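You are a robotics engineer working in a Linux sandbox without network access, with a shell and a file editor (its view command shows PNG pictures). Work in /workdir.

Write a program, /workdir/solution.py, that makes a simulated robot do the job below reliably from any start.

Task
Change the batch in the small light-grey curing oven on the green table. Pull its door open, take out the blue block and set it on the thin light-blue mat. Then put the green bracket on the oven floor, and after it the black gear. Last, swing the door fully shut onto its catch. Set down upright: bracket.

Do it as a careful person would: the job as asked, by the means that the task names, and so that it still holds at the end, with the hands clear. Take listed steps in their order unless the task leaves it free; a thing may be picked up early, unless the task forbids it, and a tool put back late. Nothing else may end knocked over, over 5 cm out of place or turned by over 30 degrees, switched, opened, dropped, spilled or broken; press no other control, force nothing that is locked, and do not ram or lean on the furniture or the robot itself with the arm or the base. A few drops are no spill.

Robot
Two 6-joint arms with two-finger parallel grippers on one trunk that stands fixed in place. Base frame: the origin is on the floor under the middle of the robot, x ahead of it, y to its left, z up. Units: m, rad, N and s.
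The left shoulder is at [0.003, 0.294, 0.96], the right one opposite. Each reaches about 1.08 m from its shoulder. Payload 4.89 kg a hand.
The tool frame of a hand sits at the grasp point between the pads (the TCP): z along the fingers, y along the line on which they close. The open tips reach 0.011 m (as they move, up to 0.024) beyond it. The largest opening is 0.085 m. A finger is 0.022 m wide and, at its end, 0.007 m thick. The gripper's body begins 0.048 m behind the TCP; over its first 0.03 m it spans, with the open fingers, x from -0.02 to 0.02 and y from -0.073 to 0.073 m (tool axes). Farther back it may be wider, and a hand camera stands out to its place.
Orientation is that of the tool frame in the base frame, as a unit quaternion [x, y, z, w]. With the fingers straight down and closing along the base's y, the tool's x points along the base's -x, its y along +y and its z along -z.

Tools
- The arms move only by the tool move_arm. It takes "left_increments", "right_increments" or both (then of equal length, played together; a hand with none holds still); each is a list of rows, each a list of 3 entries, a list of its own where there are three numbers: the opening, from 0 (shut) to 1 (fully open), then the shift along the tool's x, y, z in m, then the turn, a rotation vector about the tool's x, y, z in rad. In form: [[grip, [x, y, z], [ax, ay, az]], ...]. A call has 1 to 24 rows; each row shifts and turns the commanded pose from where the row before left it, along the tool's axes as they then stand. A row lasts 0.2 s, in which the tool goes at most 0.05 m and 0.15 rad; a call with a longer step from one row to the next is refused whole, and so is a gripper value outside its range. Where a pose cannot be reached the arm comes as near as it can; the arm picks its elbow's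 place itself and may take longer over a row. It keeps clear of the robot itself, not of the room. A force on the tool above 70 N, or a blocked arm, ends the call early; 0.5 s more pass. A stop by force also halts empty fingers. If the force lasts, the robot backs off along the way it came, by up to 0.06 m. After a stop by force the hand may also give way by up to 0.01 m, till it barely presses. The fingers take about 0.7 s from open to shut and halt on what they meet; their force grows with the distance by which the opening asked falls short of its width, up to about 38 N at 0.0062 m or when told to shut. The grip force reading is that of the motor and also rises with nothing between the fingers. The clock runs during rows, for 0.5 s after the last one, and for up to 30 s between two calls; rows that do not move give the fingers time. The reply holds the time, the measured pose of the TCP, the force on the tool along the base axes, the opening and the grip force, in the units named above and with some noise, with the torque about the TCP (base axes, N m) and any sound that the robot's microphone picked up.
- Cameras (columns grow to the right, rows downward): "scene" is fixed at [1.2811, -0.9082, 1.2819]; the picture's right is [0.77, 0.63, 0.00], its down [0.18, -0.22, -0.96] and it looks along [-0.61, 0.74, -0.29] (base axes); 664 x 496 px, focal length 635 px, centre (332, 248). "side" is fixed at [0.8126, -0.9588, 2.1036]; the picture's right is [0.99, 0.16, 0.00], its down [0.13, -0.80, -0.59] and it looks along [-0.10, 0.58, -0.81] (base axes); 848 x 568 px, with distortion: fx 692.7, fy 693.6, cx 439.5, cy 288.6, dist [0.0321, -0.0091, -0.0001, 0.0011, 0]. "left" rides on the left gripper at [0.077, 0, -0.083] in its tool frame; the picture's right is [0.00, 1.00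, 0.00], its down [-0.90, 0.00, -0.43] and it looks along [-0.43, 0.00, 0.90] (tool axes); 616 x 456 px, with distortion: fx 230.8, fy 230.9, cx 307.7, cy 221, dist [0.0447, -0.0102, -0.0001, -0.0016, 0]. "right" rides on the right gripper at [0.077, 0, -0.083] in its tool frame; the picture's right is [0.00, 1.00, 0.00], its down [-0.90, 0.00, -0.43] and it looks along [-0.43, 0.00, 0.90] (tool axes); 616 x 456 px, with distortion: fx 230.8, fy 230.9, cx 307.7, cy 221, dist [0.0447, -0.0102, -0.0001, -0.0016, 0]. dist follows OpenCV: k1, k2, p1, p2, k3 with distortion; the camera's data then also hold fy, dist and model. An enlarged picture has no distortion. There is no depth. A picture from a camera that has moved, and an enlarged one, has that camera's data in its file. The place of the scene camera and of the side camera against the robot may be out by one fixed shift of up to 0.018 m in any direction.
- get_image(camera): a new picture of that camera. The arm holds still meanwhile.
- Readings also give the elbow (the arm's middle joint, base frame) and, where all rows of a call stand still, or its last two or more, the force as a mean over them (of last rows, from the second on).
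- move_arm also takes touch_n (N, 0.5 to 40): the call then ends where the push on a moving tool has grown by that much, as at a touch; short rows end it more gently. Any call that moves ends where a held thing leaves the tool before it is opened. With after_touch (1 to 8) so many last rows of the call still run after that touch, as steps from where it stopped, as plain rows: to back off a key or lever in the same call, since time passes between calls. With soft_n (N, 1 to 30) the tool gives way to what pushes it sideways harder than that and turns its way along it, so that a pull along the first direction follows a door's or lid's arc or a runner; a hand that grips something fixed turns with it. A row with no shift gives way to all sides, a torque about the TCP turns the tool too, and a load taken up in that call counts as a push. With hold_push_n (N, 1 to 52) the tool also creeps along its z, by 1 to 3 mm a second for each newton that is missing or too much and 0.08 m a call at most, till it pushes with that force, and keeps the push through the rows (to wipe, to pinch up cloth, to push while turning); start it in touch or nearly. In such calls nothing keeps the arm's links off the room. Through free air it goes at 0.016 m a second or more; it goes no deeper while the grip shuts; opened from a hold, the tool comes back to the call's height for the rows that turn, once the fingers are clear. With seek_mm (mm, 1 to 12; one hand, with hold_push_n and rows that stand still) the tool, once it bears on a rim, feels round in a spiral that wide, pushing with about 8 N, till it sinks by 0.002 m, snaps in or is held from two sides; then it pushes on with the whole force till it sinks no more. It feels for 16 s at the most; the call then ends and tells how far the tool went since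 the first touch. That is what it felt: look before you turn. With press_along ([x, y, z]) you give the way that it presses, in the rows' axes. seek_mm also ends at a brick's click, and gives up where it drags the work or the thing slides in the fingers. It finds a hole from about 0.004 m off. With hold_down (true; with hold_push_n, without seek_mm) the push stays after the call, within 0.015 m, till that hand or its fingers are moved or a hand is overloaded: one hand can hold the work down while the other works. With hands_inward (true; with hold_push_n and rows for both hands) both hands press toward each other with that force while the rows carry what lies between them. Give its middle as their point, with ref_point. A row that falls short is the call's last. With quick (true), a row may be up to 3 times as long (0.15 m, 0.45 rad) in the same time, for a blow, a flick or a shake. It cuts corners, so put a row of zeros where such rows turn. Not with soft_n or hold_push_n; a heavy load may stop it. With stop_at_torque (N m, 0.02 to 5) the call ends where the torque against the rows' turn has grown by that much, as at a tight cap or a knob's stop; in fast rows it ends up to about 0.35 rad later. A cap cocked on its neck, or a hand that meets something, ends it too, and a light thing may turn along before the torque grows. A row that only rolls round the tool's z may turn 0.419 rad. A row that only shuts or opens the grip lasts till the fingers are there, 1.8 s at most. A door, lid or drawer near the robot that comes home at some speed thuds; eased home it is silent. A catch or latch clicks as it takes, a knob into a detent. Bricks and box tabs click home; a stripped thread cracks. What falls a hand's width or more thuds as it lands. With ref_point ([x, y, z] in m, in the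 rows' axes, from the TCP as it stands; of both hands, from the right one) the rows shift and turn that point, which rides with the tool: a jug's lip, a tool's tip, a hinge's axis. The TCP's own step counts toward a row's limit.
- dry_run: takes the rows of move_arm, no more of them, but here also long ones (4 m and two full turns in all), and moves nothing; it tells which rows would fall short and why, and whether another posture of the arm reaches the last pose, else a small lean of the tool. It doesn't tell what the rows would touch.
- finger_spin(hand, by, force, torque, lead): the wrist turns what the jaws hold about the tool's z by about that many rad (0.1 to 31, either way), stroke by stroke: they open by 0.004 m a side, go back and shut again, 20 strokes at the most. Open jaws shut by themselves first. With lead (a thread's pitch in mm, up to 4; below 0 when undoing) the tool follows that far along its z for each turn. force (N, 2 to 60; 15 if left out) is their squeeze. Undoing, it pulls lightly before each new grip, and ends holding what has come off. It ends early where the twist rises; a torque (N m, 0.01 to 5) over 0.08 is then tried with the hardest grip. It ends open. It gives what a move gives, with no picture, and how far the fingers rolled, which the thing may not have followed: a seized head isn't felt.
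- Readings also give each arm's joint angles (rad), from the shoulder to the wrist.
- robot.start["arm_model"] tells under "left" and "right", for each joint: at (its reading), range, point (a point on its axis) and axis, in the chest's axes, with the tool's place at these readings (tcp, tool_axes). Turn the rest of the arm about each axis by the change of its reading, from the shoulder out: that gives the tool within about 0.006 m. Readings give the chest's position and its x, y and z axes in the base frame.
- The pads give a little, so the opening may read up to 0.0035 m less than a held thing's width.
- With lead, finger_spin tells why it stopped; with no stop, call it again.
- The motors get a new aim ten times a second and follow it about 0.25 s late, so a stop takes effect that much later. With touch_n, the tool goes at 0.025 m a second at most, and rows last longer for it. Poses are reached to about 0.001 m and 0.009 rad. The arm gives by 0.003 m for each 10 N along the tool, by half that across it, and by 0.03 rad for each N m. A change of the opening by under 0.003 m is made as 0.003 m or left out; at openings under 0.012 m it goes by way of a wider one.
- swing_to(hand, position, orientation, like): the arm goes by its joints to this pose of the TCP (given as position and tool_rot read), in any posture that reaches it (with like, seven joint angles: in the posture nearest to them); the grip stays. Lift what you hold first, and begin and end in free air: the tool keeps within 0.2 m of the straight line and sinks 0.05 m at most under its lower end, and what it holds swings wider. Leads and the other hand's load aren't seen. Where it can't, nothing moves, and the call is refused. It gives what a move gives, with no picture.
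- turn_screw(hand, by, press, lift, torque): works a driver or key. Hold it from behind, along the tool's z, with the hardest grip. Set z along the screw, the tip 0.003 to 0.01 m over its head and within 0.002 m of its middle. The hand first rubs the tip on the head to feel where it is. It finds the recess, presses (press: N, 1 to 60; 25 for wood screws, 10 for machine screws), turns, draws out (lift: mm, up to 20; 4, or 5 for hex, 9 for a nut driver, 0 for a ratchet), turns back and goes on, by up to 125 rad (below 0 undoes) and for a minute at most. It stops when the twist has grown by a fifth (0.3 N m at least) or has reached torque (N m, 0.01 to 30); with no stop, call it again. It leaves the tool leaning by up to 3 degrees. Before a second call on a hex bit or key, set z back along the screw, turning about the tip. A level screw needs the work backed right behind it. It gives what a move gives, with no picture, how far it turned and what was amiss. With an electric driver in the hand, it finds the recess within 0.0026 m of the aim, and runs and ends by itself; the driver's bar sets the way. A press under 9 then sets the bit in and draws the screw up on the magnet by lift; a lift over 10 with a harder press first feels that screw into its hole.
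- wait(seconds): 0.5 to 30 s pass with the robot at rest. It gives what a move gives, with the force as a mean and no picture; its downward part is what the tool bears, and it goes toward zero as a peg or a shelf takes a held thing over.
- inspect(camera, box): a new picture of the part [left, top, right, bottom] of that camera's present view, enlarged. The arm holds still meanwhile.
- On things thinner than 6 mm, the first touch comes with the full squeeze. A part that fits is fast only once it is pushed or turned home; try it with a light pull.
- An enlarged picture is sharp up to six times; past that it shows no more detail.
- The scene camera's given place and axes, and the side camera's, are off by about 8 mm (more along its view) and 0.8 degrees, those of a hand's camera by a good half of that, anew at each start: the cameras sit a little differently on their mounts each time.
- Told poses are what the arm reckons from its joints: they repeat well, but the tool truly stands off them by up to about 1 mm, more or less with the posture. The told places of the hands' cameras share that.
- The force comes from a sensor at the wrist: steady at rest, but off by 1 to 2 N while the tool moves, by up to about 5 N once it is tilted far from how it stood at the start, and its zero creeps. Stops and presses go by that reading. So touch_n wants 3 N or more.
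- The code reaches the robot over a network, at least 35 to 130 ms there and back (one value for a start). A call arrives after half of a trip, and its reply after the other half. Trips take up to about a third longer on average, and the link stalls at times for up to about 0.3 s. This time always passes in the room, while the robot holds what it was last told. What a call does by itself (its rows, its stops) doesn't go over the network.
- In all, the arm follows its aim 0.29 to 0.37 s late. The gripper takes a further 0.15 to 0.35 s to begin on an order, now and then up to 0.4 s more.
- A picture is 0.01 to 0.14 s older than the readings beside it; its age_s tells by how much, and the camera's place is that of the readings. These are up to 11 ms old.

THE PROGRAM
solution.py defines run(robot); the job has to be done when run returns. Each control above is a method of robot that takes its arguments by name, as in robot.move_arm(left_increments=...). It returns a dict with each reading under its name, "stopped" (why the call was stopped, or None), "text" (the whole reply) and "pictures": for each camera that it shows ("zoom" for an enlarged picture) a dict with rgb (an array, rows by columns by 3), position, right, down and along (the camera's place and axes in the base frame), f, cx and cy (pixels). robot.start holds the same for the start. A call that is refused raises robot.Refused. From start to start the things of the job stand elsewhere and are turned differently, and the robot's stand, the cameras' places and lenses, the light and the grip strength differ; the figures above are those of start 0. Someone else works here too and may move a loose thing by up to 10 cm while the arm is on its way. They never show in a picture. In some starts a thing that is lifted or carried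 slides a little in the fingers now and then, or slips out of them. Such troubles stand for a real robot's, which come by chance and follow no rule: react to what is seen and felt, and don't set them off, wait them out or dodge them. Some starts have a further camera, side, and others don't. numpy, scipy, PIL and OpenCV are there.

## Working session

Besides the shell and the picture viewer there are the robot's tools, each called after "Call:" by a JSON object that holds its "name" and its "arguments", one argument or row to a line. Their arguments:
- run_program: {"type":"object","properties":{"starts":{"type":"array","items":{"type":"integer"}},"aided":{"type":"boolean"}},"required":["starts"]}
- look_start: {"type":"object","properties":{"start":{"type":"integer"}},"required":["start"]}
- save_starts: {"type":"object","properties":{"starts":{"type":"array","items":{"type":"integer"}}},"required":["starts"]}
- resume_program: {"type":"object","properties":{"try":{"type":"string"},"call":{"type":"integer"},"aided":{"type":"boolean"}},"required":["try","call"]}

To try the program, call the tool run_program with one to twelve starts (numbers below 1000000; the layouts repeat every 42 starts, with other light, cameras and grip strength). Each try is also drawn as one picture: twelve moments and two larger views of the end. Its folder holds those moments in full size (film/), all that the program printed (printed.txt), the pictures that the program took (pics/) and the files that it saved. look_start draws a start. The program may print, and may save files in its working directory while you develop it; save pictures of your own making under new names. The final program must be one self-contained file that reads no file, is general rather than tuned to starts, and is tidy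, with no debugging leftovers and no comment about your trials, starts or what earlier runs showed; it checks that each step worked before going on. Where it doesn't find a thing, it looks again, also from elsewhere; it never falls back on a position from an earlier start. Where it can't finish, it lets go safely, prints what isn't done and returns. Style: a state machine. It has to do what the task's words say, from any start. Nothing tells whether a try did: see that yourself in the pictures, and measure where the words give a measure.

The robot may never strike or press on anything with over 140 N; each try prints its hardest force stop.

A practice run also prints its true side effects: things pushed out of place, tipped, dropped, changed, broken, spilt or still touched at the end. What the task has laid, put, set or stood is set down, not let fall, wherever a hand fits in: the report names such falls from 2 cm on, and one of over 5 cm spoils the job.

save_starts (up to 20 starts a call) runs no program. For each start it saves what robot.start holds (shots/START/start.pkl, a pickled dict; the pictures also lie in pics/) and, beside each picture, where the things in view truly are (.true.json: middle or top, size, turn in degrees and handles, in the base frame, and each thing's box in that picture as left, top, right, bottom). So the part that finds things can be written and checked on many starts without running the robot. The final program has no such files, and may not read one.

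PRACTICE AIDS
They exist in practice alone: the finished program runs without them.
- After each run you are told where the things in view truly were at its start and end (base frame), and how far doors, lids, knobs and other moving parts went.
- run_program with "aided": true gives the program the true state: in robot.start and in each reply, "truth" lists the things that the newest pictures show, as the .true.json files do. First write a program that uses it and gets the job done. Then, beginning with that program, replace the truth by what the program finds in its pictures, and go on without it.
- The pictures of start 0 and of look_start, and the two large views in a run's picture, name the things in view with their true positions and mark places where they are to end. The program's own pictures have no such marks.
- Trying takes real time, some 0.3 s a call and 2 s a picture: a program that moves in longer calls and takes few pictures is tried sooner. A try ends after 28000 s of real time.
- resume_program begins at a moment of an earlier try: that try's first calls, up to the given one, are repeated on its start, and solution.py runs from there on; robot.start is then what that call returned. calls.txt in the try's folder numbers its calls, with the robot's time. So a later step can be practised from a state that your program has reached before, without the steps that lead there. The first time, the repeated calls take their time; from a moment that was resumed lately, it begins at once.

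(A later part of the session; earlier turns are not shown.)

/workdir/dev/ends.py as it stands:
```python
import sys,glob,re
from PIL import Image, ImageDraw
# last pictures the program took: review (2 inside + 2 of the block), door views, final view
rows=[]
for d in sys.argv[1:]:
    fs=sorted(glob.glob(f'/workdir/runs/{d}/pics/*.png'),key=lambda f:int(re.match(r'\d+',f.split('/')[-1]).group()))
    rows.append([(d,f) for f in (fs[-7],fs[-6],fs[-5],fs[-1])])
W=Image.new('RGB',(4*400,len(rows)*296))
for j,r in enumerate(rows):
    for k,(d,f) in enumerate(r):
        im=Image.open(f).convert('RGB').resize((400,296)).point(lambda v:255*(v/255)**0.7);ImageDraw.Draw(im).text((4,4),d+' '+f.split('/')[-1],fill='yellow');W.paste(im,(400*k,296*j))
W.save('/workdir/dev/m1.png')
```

View /workdir/dev/m1.png

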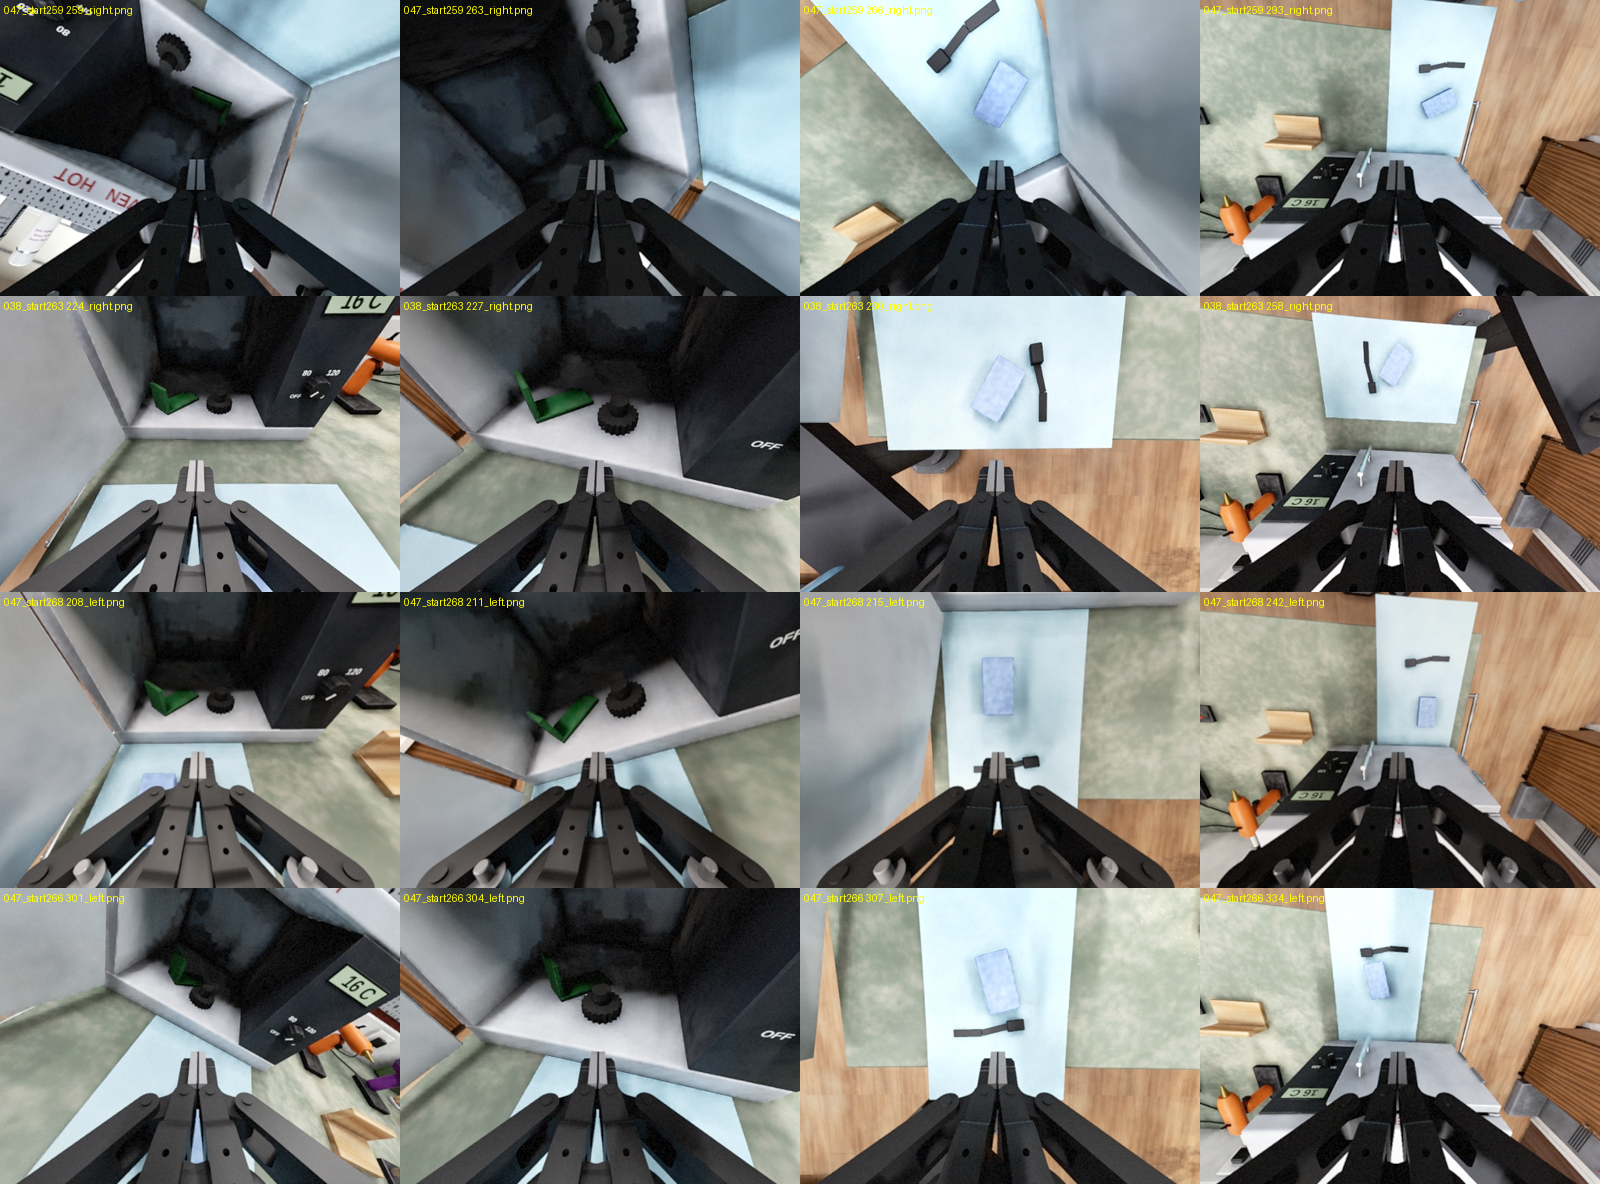

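Call:
{"name": "run_program", "arguments": {
  "starts": [270,271,272,273,274,275,276,277,278,279,280,281],
  "aided": false
}}

```text
start 270: the program ran to its end; ended at 372 s after 213 calls; force stops 0; side effects: none; picture: runs/048_start270/film.png
truly, at the start (base frame, m): curing oven door middle [0.68, 0.069, 1.049], turned to 0.0 degrees (shut 0.0, open 105.0); powder-coated block middle [0.88, 0.181, 0.952], turned 82.0 degrees; repair mat middle [0.5, -0.02, 0.901], turned 135.0 degrees; freshly painted bracket middle [0.829, -0.34, 0.93], turned 93.0 degrees; greasy gear middle [0.65, -0.195, 0.92], turned -109.0 degrees; strap buckle middle [0.442, -0.057, 0.909], turned 143.0 degrees
truly, at the end (base frame, m): curing oven door middle [0.68, 0.069, 1.049], turned to 0.0 degrees (shut 0.0, open 105.0); powder-coated block middle [0.517, -0.01, 0.915], turned 76.0 degrees; repair mat middle [0.5, -0.02, 0.901], turned 135.0 degrees; freshly painted bracket middle [0.796, 0.1, 0.97], turned 90.0 degrees; greasy gear middle [0.708, 0.158, 0.96], turned 176.0 degrees; curing oven dial middle [0.82, -0.071, 1.03], turned to -0.0 degrees (shut 0.0, open 270.0); strap buckle middle [0.442, -0.057, 0.909], turned 143.0 degrees
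truly, parts that move: curing oven door turns from 0 (shut) to 105 (open) degrees: 0 at the start, 0 to 102.1 on the way, 0 at the end; curing oven dial turns from 0 (shut) to 270 (open) degrees: -0 at the start, -0 to -0 on the way, -0 at the end; glue gun switch turns from 0 (shut) to 50 (open) degrees: -0 at the start, -0 to -0 on the way, -0 at the end; glue gun trigger slides from 0 (shut) to 3 (open) mm: -0 at the start, -0 to -0 on the way, -0 at the end; glue stick slides from 0 (shut) to 45 (open) mm: 0 at the start, 0 to 0 on the way, 0 at the end; assembly table left top drawer slides from 0 (shut) to 383 (open) mm: 0 at the start, 0 to 0 on the way, 0 at the end; assembly table left second drawer slides from 0 (shut) to 383 (open) mm: 0 at the start, 0 to 0 on the way, 0 at the end; assembly table left third drawer slides from 0 (shut) to 383 (open) mm: 0 at the start, 0 to 0 on the way, 0 at the end
Done: the block is on the mat, the bracket and the gear are in the oven, and its door is shut.

start 271: the program ran to its end; ended at 425 s after 222 calls; force stops 0; side effects: none; picture: runs/048_start271/film.png
truly, at the start (base frame, m): curing oven door middle [0.644, 0.034, 1.049], turned to 0.0 degrees (shut 0.0, open 105.0); powder-coated block middle [0.803, 0.253, 0.952], turned 69.0 degrees; repair mat middle [0.502, -0.092, 0.901], turned 33.0 degrees; freshly painted bracket middle [0.766, -0.446, 0.93], turned -167.0 degrees; greasy gear middle [0.928, -0.163, 0.92], turned -46.0 degrees; strap buckle middle [0.477, -0.026, 0.909], turned 41.0 degrees; curing oven dial middle [0.785, -0.106, 1.03], turned to -0.0 degrees (shut 0.0, open 270.0)
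truly, at the end (base frame, m): curing oven door middle [0.644, 0.034, 1.049], turned to 0.0 degrees (shut 0.0, open 105.0); powder-coated block middle [0.504, -0.099, 0.915], turned 89.0 degrees; repair mat middle [0.502, -0.092, 0.901], turned 33.0 degrees; freshly painted bracket middle [0.759, 0.066, 0.97], turned 91.0 degrees; floor of the curing oven top [0.757, 0.134, 0.94], turned -45.0 degrees; greasy gear middle [0.675, 0.122, 0.96], turned -75.0 degrees; curing oven dial middle [0.785, -0.106, 1.03], turned to -0.0 degrees (shut 0.0, open 270.0); strap buckle middle [0.477, -0.026, 0.909], turned 41.0 degrees
truly, parts that move: curing oven door turns from 0 (shut) to 105 (open) degrees: 0 at the start, 0 to 101.4 on the way, 0 at the end; curing oven dial turns from 0 (shut) to 270 (open) degrees: -0 at the start, -0 to -0 on the way, -0 at the end; glue gun switch turns from 0 (shut) to 50 (open) degrees: -0 at the start, -0 to -0 on the way, -0 at the end; glue gun trigger slides from 0 (shut) to 3 (open) mm: -0 at the start, -0 to -0 on the way, -0 at the end; glue stick slides from 0 (shut) to 45 (open) mm: 0 at the start, 0 to 0 on the way, 0 at the end; assembly table left top drawer slides from 0 (shut) to 383 (open) mm: 0 at the start, 0 to 0 on the way, 0 at the end; assembly table left second drawer slides from 0 (shut) to 383 (open) mm: 0 at the start, 0 to 0 on the way, 0 at the end; assembly table left third drawer slides from 0 (shut) to 383 (open) mm: 0 at the start, 0 to 0 on the way, 0 at the end
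Done: the block is on the mat, the bracket and the gear are in the oven, and its door is shut.

start 272: the program ran to its end; ended at 337 s after 195 calls; force stops 0; side effects: none; picture: runs/048_start272/film.png
truly, at the start (base frame, m): curing oven door middle [0.644, 0.034, 1.049], turned to 0.0 degrees (shut 0.0, open 105.0); powder-coated block middle [0.871, 0.123, 0.952], turned -110.0 degrees; repair mat middle [0.565, -0.155, 0.901], turned 135.0 degrees; freshly painted bracket middle [0.696, -0.359, 0.93], turned -6.0 degrees; greasy gear middle [0.879, -0.233, 0.92], turned -39.0 degrees; strap buckle middle [0.506, -0.193, 0.909], turned 143.0 degrees; curing oven dial middle [0.785, -0.106, 1.03], turned to -0.0 degrees (shut 0.0, open 270.0)
truly, at the end (base frame, m): curing oven door middle [0.644, 0.034, 1.049], turned to 0.0 degrees (shut 0.0, open 105.0); powder-coated block middle [0.584, -0.143, 0.915], turned -135.0 degrees; repair mat middle [0.565, -0.155, 0.901], turned 135.0 degrees; freshly painted bracket middle [0.689, 0.137, 0.97], turned 0.0 degrees; floor of the curing oven top [0.757, 0.134, 0.94], turned -45.0 degrees; greasy gear middle [0.713, 0.054, 0.96], turned 21.0 degrees; curing oven dial middle [0.785, -0.106, 1.03], turned to -0.0 degrees (shut 0.0, open 270.0); strap buckle middle [0.506, -0.193, 0.909], turned 143.0 degrees
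truly, parts that move: curing oven door turns from 0 (shut) to 105 (open) degrees: 0 at the start, 0 to 101.6 on the way, 0 at the end; curing oven dial turns from 0 (shut) to 270 (open) degrees: -0 at the start, -0 to -0 on the way, -0 at the end; glue gun switch turns from 0 (shut) to 50 (open) degrees: -0 at the start, -0 to -0 on the way, -0 at the end; glue stick slides from 0 (shut) to 45 (open) mm: 0 at the start, 0 to 0 on the way, 0 at the end; assembly table left top drawer slides from 0 (shut) to 383 (open) mm: 0 at the start, 0 to 0 on the way, 0 at the end; assembly table left second drawer slides from 0 (shut) to 383 (open) mm: 0 at the start, 0 to 0 on the way, 0 at the end; glue gun trigger slides from 0 (shut) to 3 (open) mm: -0 at the start, -0 to -0 on the way, -0 at the end; assembly table left third drawer slides from 0 (shut) to 383 (open) mm: 0 at the start, 0 to 0 on the way, 0 at the end
Done: the block is on the mat, the bracket and the gear are in the oven, and its door is shut.

start 273: the program ran to its end; ended at 393 s after 219 calls; force stops 0; side effects: none; picture: runs/048_start273/film.png
truly, at the start (base frame, m): curing oven door middle [0.929, 0.218, 1.049], turned to 0.0 degrees (shut 0.0, open 105.0); repair mat middle [0.744, 0.244, 0.901], turned -8.0 degrees; freshly painted bracket middle [0.655, -0.057, 0.93], turned 13.0 degrees; greasy gear middle [0.668, -0.179, 0.92], turned -98.0 degrees; strap buckle middle [0.769, 0.31, 0.909], turned 0.0 degrees
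truly, at the end (base frame, m): curing oven door middle [0.929, 0.218, 1.049], turned to 0.0 degrees (shut 0.0, open 105.0); powder-coated block middle [0.747, 0.235, 0.915], turned 45.0 degrees; repair mat middle [0.744, 0.243, 0.901], turned -8.0 degrees; freshly painted bracket middle [1.075, 0.237, 0.97], turned 105.0 degrees; floor of the curing oven top [1.08, 0.21, 0.94], turned -90.0 degrees; greasy gear middle [0.993, 0.211, 0.96], turned -38.0 degrees; strap buckle middle [0.769, 0.31, 0.909], turned 0.0 degrees; curing oven dial middle [0.93, 0.02, 1.03], turned to -0.0 degrees (shut 0.0, open 270.0)
truly, parts that move: curing oven door turns from 0 (shut) to 105 (open) degrees: 0 at the start, 0 to 102.3 on the way, 0 at the end; curing oven dial turns from 0 (shut) to 270 (open) degrees: -0 at the start, -0 to -0 on the way, -0 at the end; glue gun switch turns from 0 (shut) to 50 (open) degrees: -0 at the start, -0 to -0 on the way, -0 at the end; glue gun trigger slides from 0 (shut) to 3 (open) mm: -0 at the start, -0 to -0 on the way, -0 at the end; assembly table left top drawer slides from 0 (shut) to 383 (open) mm: 0 at the start, 0 to 0 on the way, 0 at the end; assembly table left second drawer slides from 0 (shut) to 383 (open) mm: 0 at the start, 0 to 0 on the way, 0 at the end; assembly table left third drawer slides from 0 (shut) to 383 (open) mm: 0 at the start, 0 to 0 on the way, 0 at the end; glue stick slides from 0 (shut) to 45 (open) mm: 0 at the start, 0 to 0 on the way, 0 at the end
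Trouble: stopped in row 9 (left hand): the held thing left the tool; the commanded pose is now the measured one
Done: the block is on the mat, the bracket and the gear are in the oven, and its door is shut.

start 274: the program ran to its end; ended at 444 s after 264 calls; force stops 0; side effects: none; picture: runs/048_start274/film.png
truly, at the start (base frame, m): curing oven door middle [0.715, 0.034, 1.049], turned to 0.0 degrees (shut 0.0, open 105.0); powder-coated block middle [0.868, 0.074, 0.952], turned 51.0 degrees; repair mat middle [0.54, -0.06, 0.901], turned 135.0 degrees; freshly painted bracket middle [0.682, -0.296, 0.93], turned 18.0 degrees; greasy gear middle [0.67, -0.168, 0.92], turned 78.0 degrees; strap buckle middle [0.481, -0.097, 0.909], turned 143.0 degrees; curing oven dial middle [0.856, -0.106, 1.03], turned to -0.0 degrees (shut 0.0, open 270.0)
truly, at the end (base frame, m): curing oven door middle [0.715, 0.034, 1.049], turned to 0.0 degrees (shut 0.0, open 105.0); powder-coated block middle [0.553, -0.041, 0.915], turned 46.0 degrees; repair mat middle [0.54, -0.06, 0.901], turned 135.0 degrees; freshly painted bracket middle [0.755, 0.138, 0.97], turned 1.0 degrees; floor of the curing oven top [0.827, 0.134, 0.94], turned -45.0 degrees; greasy gear middle [0.796, 0.069, 0.96], turned 93.0 degrees; curing oven dial middle [0.856, -0.106, 1.03], turned to -0.0 degrees (shut 0.0, open 270.0); strap buckle middle [0.481, -0.097, 0.909], turned 143.0 degrees
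truly, parts that move: curing oven door turns from 0 (shut) to 105 (open) degrees: 0 at the start, 0 to 101.9 on the way, 0 at the end; curing oven dial turns from 0 (shut) to 270 (open) degrees: -0 at the start, -0 to -0 on the way, -0 at the end; glue gun switch turns from 0 (shut) to 50 (open) degrees: -0 at the start, -0 to -0 on the way, -0 at the end; glue stick slides from 0 (shut) to 45 (open) mm: 0 at the start, 0 to 0 on the way, 0 at the end; assembly table left top drawer slides from 0 (shut) to 383 (open) mm: 0 at the start, 0 to 0 on the way, 0 at the end; assembly table left second drawer slides from 0 (shut) to 383 (open) mm: 0 at the start, 0 to 0 on the way, 0 at the end; assembly table left third drawer slides from 0 (shut) to 383 (open) mm: 0 at the start, 0 to 0 on the way, 0 at the end; glue gun trigger slides from 0 (shut) to 3 (open) mm: -0 at the start, -0 to -0 on the way, -0 at the end
Trouble: stopped in row 3 (right hand): the held thing left the tool; the commanded pose is now the measured one
Trouble: stopped in row 2 (right hand): the held thing left the tool; the commanded pose is now the measured one
Done: the block is on the mat, the bracket and the gear are in the oven, and its door is shut.

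start 275: the program ran to its end; ended at 348 s after 195 calls; force stops 0; side effects: none; picture: runs/048_start275/film.png
truly, at the start (base frame, m): curing oven door middle [0.715, 0.104, 1.049], turned to 0.0 degrees (shut 0.0, open 105.0); powder-coated block middle [0.805, 0.121, 0.952], turned -101.0 degrees; repair mat middle [0.552, -0.001, 0.901], turned 135.0 degrees; freshly painted bracket middle [0.71, -0.185, 0.93], turned -65.0 degrees; greasy gear middle [0.793, -0.34, 0.92], turned 111.0 degrees; strap buckle middle [0.493, -0.038, 0.909], turned 143.0 degrees; curing oven dial middle [0.856, -0.036, 1.03], turned to -0.0 degrees (shut 0.0, open 270.0)
truly, at the end (base frame, m): curing oven door middle [0.715, 0.104, 1.049], turned to 0.0 degrees (shut 0.0, open 105.0); powder-coated block middle [0.568, 0.013, 0.915], turned -119.0 degrees; repair mat middle [0.552, -0.001, 0.901], turned 135.0 degrees; freshly painted bracket middle [0.758, 0.209, 0.97], turned 0.0 degrees; floor of the curing oven top [0.827, 0.205, 0.94], turned -45.0 degrees; greasy gear middle [0.801, 0.109, 0.96], turned -159.0 degrees; curing oven dial middle [0.856, -0.036, 1.03], turned to -0.0 degrees (shut 0.0, open 270.0); strap buckle middle [0.493, -0.038, 0.909], turned 143.0 degrees
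truly, parts that move: curing oven door turns from 0 (shut) to 105 (open) degrees: 0 at the start, 0 to 102.2 on the way, 0 at the end; curing oven dial turns from 0 (shut) to 270 (open) degrees: -0 at the start, -0 to -0 on the way, -0 at the end; assembly table left top drawer slides from 0 (shut) to 383 (open) mm: 0 at the start, 0 to 0 on the way, 0 at the end; assembly table left second drawer slides from 0 (shut) to 383 (open) mm: 0 at the start, 0 to 0 on the way, 0 at the end; glue gun trigger slides from 0 (shut) to 3 (open) mm: -0 at the start, -0 to -0 on the way, -0 at the end; assembly table left third drawer slides from 0 (shut) to 383 (open) mm: 0 at the start, 0 to 0 on the way, 0 at the end
Done: the block is on the mat, the bracket and the gear are in the oven, and its door is shut.

start 276: the program ran to its end; ended at 315 s after 176 calls; force stops 0; side effects: none; picture: runs/048_start276/film.png
truly, at the start (base frame, m): curing oven door middle [0.644, -0.037, 1.049], turned to 0.0 degrees (shut 0.0, open 105.0); repair mat middle [0.512, -0.174, 0.901], turned 135.0 degrees; freshly painted bracket middle [0.781, -0.449, 0.93], turned 168.0 degrees; greasy gear middle [0.74, -0.282, 0.92], turned -166.0 degrees; strap buckle middle [0.454, -0.211, 0.909], turned 143.0 degrees; curing oven dial middle [0.785, -0.177, 1.03], turned to -0.0 degrees (shut 0.0, open 270.0)
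truly, at the end (base frame, m): curing oven door middle [0.644, -0.037, 1.049], turned to 0.0 degrees (shut 0.0, open 105.0); powder-coated block middle [0.546, -0.174, 0.915], turned -134.0 degrees; repair mat middle [0.512, -0.174, 0.901], turned 135.0 degrees; freshly painted bracket middle [0.76, -0.004, 0.97], turned 90.0 degrees; floor of the curing oven top [0.757, 0.063, 0.94], turned -45.0 degrees; greasy gear middle [0.676, 0.055, 0.96], turned -166.0 degrees; curing oven dial middle [0.785, -0.177, 1.03], turned to -0.0 degrees (shut 0.0, open 270.0); strap buckle middle [0.454, -0.211, 0.909], turned 143.0 degrees
truly, parts that move: curing oven door turns from 0 (shut) to 105 (open) degrees: 0 at the start, 0 to 102.4 on the way, 0 at the end; curing oven dial turns from 0 (shut) to 270 (open) degrees: -0 at the start, -0 to -0 on the way, -0 at the end; glue gun switch turns from 0 (shut) to 50 (open) degrees: -0 at the start, -0 to -0 on the way, -0 at the end; glue gun trigger slides from 0 (shut) to 3 (open) mm: -0 at the start, -0 to -0 on the way, -0 at the end; glue stick slides from 0 (shut) to 45 (open) mm: 0 at the start, 0 to 0 on the way, 0 at the end; assembly table left top drawer slides from 0 (shut) to 383 (open) mm: 0 at the start, 0 to 0 on the way, 0 at the end; assembly table left second drawer slides from 0 (shut) to 383 (open) mm: 0 at the start, 0 to 0 on the way, 0 at the end; assembly table left third drawer slides from 0 (shut) to 383 (open) mm: 0 at the start, 0 to 0 on the way, 0 at the end
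Done: the block is on the mat, the bracket and the gear are in the oven, and its door is shut.

start 277: the program ran to its end; ended at 515 s after 284 calls; force stops 0; side effects: none; picture: runs/048_start277/film.png
truly, at the start (base frame, m): curing oven door middle [0.786, 0.034, 1.049], turned to 0.0 degrees (shut 0.0, open 105.0); powder-coated block middle [0.968, 0.141, 0.952], turned -46.0 degrees; repair mat middle [0.65, -0.099, 0.901], turned 135.0 degrees; freshly painted bracket middle [0.876, -0.367, 0.93], turned -57.0 degrees; floor of the curing oven top [0.898, 0.134, 0.94], turned -45.0 degrees; greasy gear middle [0.732, -0.307, 0.92], turned 159.0 degrees; strap buckle middle [0.591, -0.136, 0.909], turned 143.0 degrees
truly, at the end (base frame, m): curing oven door middle [0.786, 0.034, 1.049], turned to 0.0 degrees (shut 0.0, open 105.0); powder-coated block middle [0.666, -0.086, 0.915], turned 30.0 degrees; repair mat middle [0.65, -0.099, 0.901], turned 135.0 degrees; freshly painted bracket middle [0.828, 0.137, 0.97], turned 0.0 degrees; floor of the curing oven top [0.898, 0.134, 0.94], turned -45.0 degrees; greasy gear middle [0.885, 0.053, 0.96], turned 39.0 degrees; strap buckle middle [0.591, -0.136, 0.909], turned 143.0 degrees; curing oven dial middle [0.926, -0.106, 1.03], turned to -0.0 degrees (shut 0.0, open 270.0)
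truly, parts that move: curing oven door turns from 0 (shut) to 105 (open) degrees: 0 at the start, 0 to 101.3 on the way, 0 at the end; curing oven dial turns from 0 (shut) to 270 (open) degrees: -0 at the start, -0 to -0 on the way, -0 at the end; glue gun trigger slides from 0 (shut) to 3 (open) mm: -0 at the start, -0 to -0 on the way, -0 at the end; assembly table left top drawer slides from 0 (shut) to 383 (open) mm: 0 at the start, 0 to 0 on the way, 0 at the end; glue stick slides from 0 (shut) to 45 (open) mm: 0 at the start, 0 to 0 on the way, 0 at the end; assembly table left second drawer slides from 0 (shut) to 383 (open) mm: 0 at the start, 0 to 0 on the way, 0 at the end; assembly table left third drawer slides from 0 (shut) to 383 (open) mm: 0 at the start, 0 to 0 on the way, 0 at the end
Done: the block is on the mat, the bracket and the gear are in the oven, and its door is shut.

start 278: the program ran to its end; ended at 399 s after 227 calls; force stops 0; side effects: none; picture: runs/048_start278/film.png
truly, at the start (base frame, m): curing oven door middle [0.929, 0.218, 1.049], turned to 0.0 degrees (shut 0.0, open 105.0); repair mat middle [0.738, 0.218, 0.901], turned -4.0 degrees; freshly painted bracket middle [0.625, -0.052, 0.93], turned -83.0 degrees; greasy gear middle [0.643, -0.154, 0.92], turned -15.0 degrees; strap buckle middle [0.758, 0.286, 0.909], turned 4.0 degrees
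truly, at the end (base frame, m): curing oven door middle [0.929, 0.218, 1.049], turned to 0.0 degrees (shut 0.0, open 105.0); powder-coated block middle [0.736, 0.215, 0.915], turned 30.0 degrees; repair mat middle [0.738, 0.218, 0.901], turned -4.0 degrees; freshly painted bracket middle [1.034, 0.261, 0.97], turned -45.0 degrees; floor of the curing oven top [1.08, 0.21, 0.94], turned -90.0 degrees; greasy gear middle [0.996, 0.186, 0.96], turned 14.0 degrees; strap buckle middle [0.758, 0.286, 0.909], turned 4.0 degrees; curing oven dial middle [0.93, 0.02, 1.03], turned to -0.0 degrees (shut 0.0, open 270.0)
truly, parts that move: curing oven door turns from 0 (shut) to 105 (open) degrees: 0 at the start, 0 to 101.9 on the way, 0 at the end; curing oven dial turns from 0 (shut) to 270 (open) degrees: -0 at the start, -0 to -0 on the way, -0 at the end; glue gun switch turns from 0 (shut) to 50 (open) degrees: -0 at the start, -0 to -0 on the way, -0 at the end; glue gun trigger slides from 0 (shut) to 3 (open) mm: -0 at the start, -0 to -0 on the way, -0 at the end; assembly table left top drawer slides from 0 (shut) to 383 (open) mm: 0 at the start, 0 to 0 on the way, 0 at the end; glue stick slides from 0 (shut) to 45 (open) mm: 0 at the start, 0 to 0 on the way, 0 at the end; assembly table left second drawer slides from 0 (shut) to 383 (open) mm: 0 at the start, 0 to 0 on the way, 0 at the end; assembly table left third drawer slides from 0 (shut) to 383 (open) mm: 0 at the start, 0 to 0 on the way, 0 at the end
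Done: the block is on the mat, the bracket and the gear are in the oven, and its door is shut.

start 279: the program ran to its end; ended at 405 s after 239 calls; force stops 0; side effects: none; picture: runs/048_start279/film.png
truly, at the start (base frame, m): curing oven door middle [0.644, 0.034, 1.049], turned to 0.0 degrees (shut 0.0, open 105.0); powder-coated block middle [0.764, 0.225, 0.952], turned -41.0 degrees; repair mat middle [0.516, -0.116, 0.901], turned 41.0 degrees; freshly painted bracket middle [0.798, -0.46, 0.93], turned -44.0 degrees; greasy gear middle [0.809, -0.349, 0.92], turned -90.0 degrees; strap buckle middle [0.483, -0.054, 0.909], turned 49.0 degrees; curing oven dial middle [0.785, -0.106, 1.03], turned to -0.0 degrees (shut 0.0, open 270.0)
truly, at the end (base frame, m): curing oven door middle [0.644, 0.034, 1.049], turned to 0.0 degrees (shut 0.0, open 105.0); powder-coated block middle [0.482, -0.161, 0.915], turned 45.0 degrees; repair mat middle [0.516, -0.116, 0.901], turned 41.0 degrees; freshly painted bracket middle [0.688, 0.137, 0.97], turned 0.0 degrees; floor of the curing oven top [0.757, 0.134, 0.94], turned -45.0 degrees; greasy gear middle [0.714, 0.056, 0.96], turned -105.0 degrees; curing oven dial middle [0.785, -0.106, 1.03], turned to -0.0 degrees (shut 0.0, open 270.0); strap buckle middle [0.483, -0.054, 0.909], turned 49.0 degrees
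truly, parts that move: curing oven door turns from 0 (shut) to 105 (open) degrees: 0 at the start, 0 to 101.7 on the way, 0 at the end; curing oven dial turns from 0 (shut) to 270 (open) degrees: -0 at the start, -0 to -0 on the way, -0 at the end; glue gun switch turns from 0 (shut) to 50 (open) degrees: -0 at the start, -0 to -0 on the way, -0 at the end; glue stick slides from 0 (shut) to 45 (open) mm: 0 at the start, 0 to 0 on the way, 0 at the end; assembly table left top drawer slides from 0 (shut) to 383 (open) mm: 0 at the start, 0 to 0 on the way, 0 at the end; assembly table left second drawer slides from 0 (shut) to 383 (open) mm: 0 at the start, 0 to 0 on the way, 0 at the end; glue gun trigger slides from 0 (shut) to 3 (open) mm: -0 at the start, -0 to -0 on the way, -0 at the end; assembly table left third drawer slides from 0 (shut) to 383 (open) mm: 0 at the start, 0 to 0 on the way, 0 at the end
Done: the block is on the mat, the bracket and the gear are in the oven, and its door is shut.

start 280: the program ran to its end; ended at 514 s after 291 calls; force stops 0; side effects: none; picture: runs/048_start280/film.png
truly, at the start (base frame, m): curing oven door middle [0.929, 0.418, 1.049], turned to 0.0 degrees (shut 0.0, open 105.0); powder-coated block middle [1.023, 0.472, 0.952], turned -108.0 degrees; repair mat middle [0.74, 0.491, 0.901], turned 90.0 degrees; freshly painted bracket middle [0.713, -0.05, 0.93], turned 69.0 degrees; greasy gear middle [0.678, 0.239, 0.92], turned 76.0 degrees; strap buckle middle [0.672, 0.506, 0.909], turned 98.0 degrees
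truly, at the end (base frame, m): curing oven door middle [0.929, 0.418, 1.049], turned to 0.0 degrees (shut 0.0, open 105.0); powder-coated block middle [0.763, 0.487, 0.915], turned -135.0 degrees; repair mat middle [0.74, 0.491, 0.901], turned 90.0 degrees; freshly painted bracket middle [1.055, 0.458, 0.97], turned 119.0 degrees; floor of the curing oven top [1.08, 0.41, 0.94], turned -90.0 degrees; greasy gear middle [1.016, 0.385, 0.96], turned 60.0 degrees; curing oven dial middle [0.93, 0.22, 1.03], turned to -0.0 degrees (shut 0.0, open 270.0); strap buckle middle [0.672, 0.506, 0.909], turned 98.0 degrees
truly, parts that move: curing oven door turns from 0 (shut) to 105 (open) degrees: 0 at the start, 0 to 102.4 on the way, 0 at the end; curing oven dial turns from 0 (shut) to 270 (open) degrees: -0 at the start, -0 to -0 on the way, -0 at the end; glue gun switch turns from 0 (shut) to 50 (open) degrees: -0 at the start, -0 to -0 on the way, -0 at the end; glue gun trigger slides from 0 (shut) to 3 (open) mm: -0 at the start, -0 to -0 on the way, -0 at the end; glue stick slides from 0 (shut) to 45 (open) mm: 0 at the start, 0 to 0 on the way, 0 at the end; assembly table left top drawer slides from 0 (shut) to 383 (open) mm: 0 at the start, 0 to 0 on the way, 0 at the end; assembly table left second drawer slides from 0 (shut) to 383 (open) mm: 0 at the start, 0 to 0 on the way, 0 at the end; assembly table left third drawer slides from 0 (shut) to 383 (open) mm: 0 at the start, 0 to 0 on the way, 0 at the end
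Trouble: stopped in row 3 (left hand): the held thing left the tool; the commanded pose is now the measured one
Done: the block is on the mat, the bracket and the gear are in the oven, and its door is shut.

start 281: the program ran to its end; ended at 393 s after 216 calls; force stops 0; side effects: none; picture: runs/048_start281/film.png
truly, at the start (base frame, m): curing oven door middle [0.786, 0.034, 1.049], turned to 0.0 degrees (shut 0.0, open 105.0); powder-coated block middle [0.886, 0.228, 0.952], turned -69.0 degrees; repair mat middle [0.66, -0.157, 0.901], turned -141.0 degrees; freshly painted bracket middle [1.058, -0.535, 0.93], turned 104.0 degrees; greasy gear middle [0.926, -0.373, 0.92], turned 165.0 degrees; strap buckle middle [0.692, -0.22, 0.909], turned -133.0 degrees
truly, at the end (base frame, m): curing oven door middle [0.786, 0.034, 1.049], turned to 0.0 degrees (shut 0.0, open 105.0); powder-coated block middle [0.657, -0.154, 0.915], turned -150.0 degrees; repair mat middle [0.66, -0.157, 0.901], turned -141.0 degrees; freshly painted bracket middle [0.856, 0.158, 0.97], turned 150.0 degrees; floor of the curing oven top [0.898, 0.134, 0.94], turned -45.0 degrees; greasy gear middle [0.886, 0.053, 0.96], turned 146.0 degrees; strap buckle middle [0.692, -0.22, 0.909], turned -133.0 degrees; curing oven dial middle [0.926, -0.106, 1.03], turned to -0.0 degrees (shut 0.0, open 270.0)
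truly, parts that move: curing oven door turns from 0 (shut) to 105 (open) degrees: 0 at the start, 0 to 102.1 on the way, 0 at the end; curing oven dial turns from 0 (shut) to 270 (open) degrees: -0 at the start, -0 to -0 on the way, -0 at the end; glue gun switch turns from 0 (shut) to 50 (open) degrees: -0 at the start, -0 to -0 on the way, -0 at the end; glue gun trigger slides from 0 (shut) to 3 (open) mm: -0 at the start, -0 to -0 on the way, -0 at the end; assembly table left top drawer slides from 0 (shut) to 383 (open) mm: 0 at the start, 0 to 0 on the way, 0 at the end; glue stick slides from 0 (shut) to 45 (open) mm: 0 at the start, 0 to 0 on the way, 0 at the end; assembly table left second drawer slides from 0 (shut) to 383 (open) mm: 0 at the start, 0 to 0 on the way, 0 at the end; assembly table left third drawer slides from 0 (shut) to 383 (open) mm: 0 at the start, 0 to 0 on the way, 0 at the end
Done: the block is on the mat, the bracket and the gear are in the oven, and its door is shut.
```

```bash
cd /workdir; md5sum solution.py dev/final_v2.py; python3 dev/ends.py 048_start273 048_start274 048_start280 048_start279
```

```text
012271911a9a602ae7df42b8edb5e391  solution.py
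012271911a9a602ae7df42b8edb5e391  dev/final_v2.py
```

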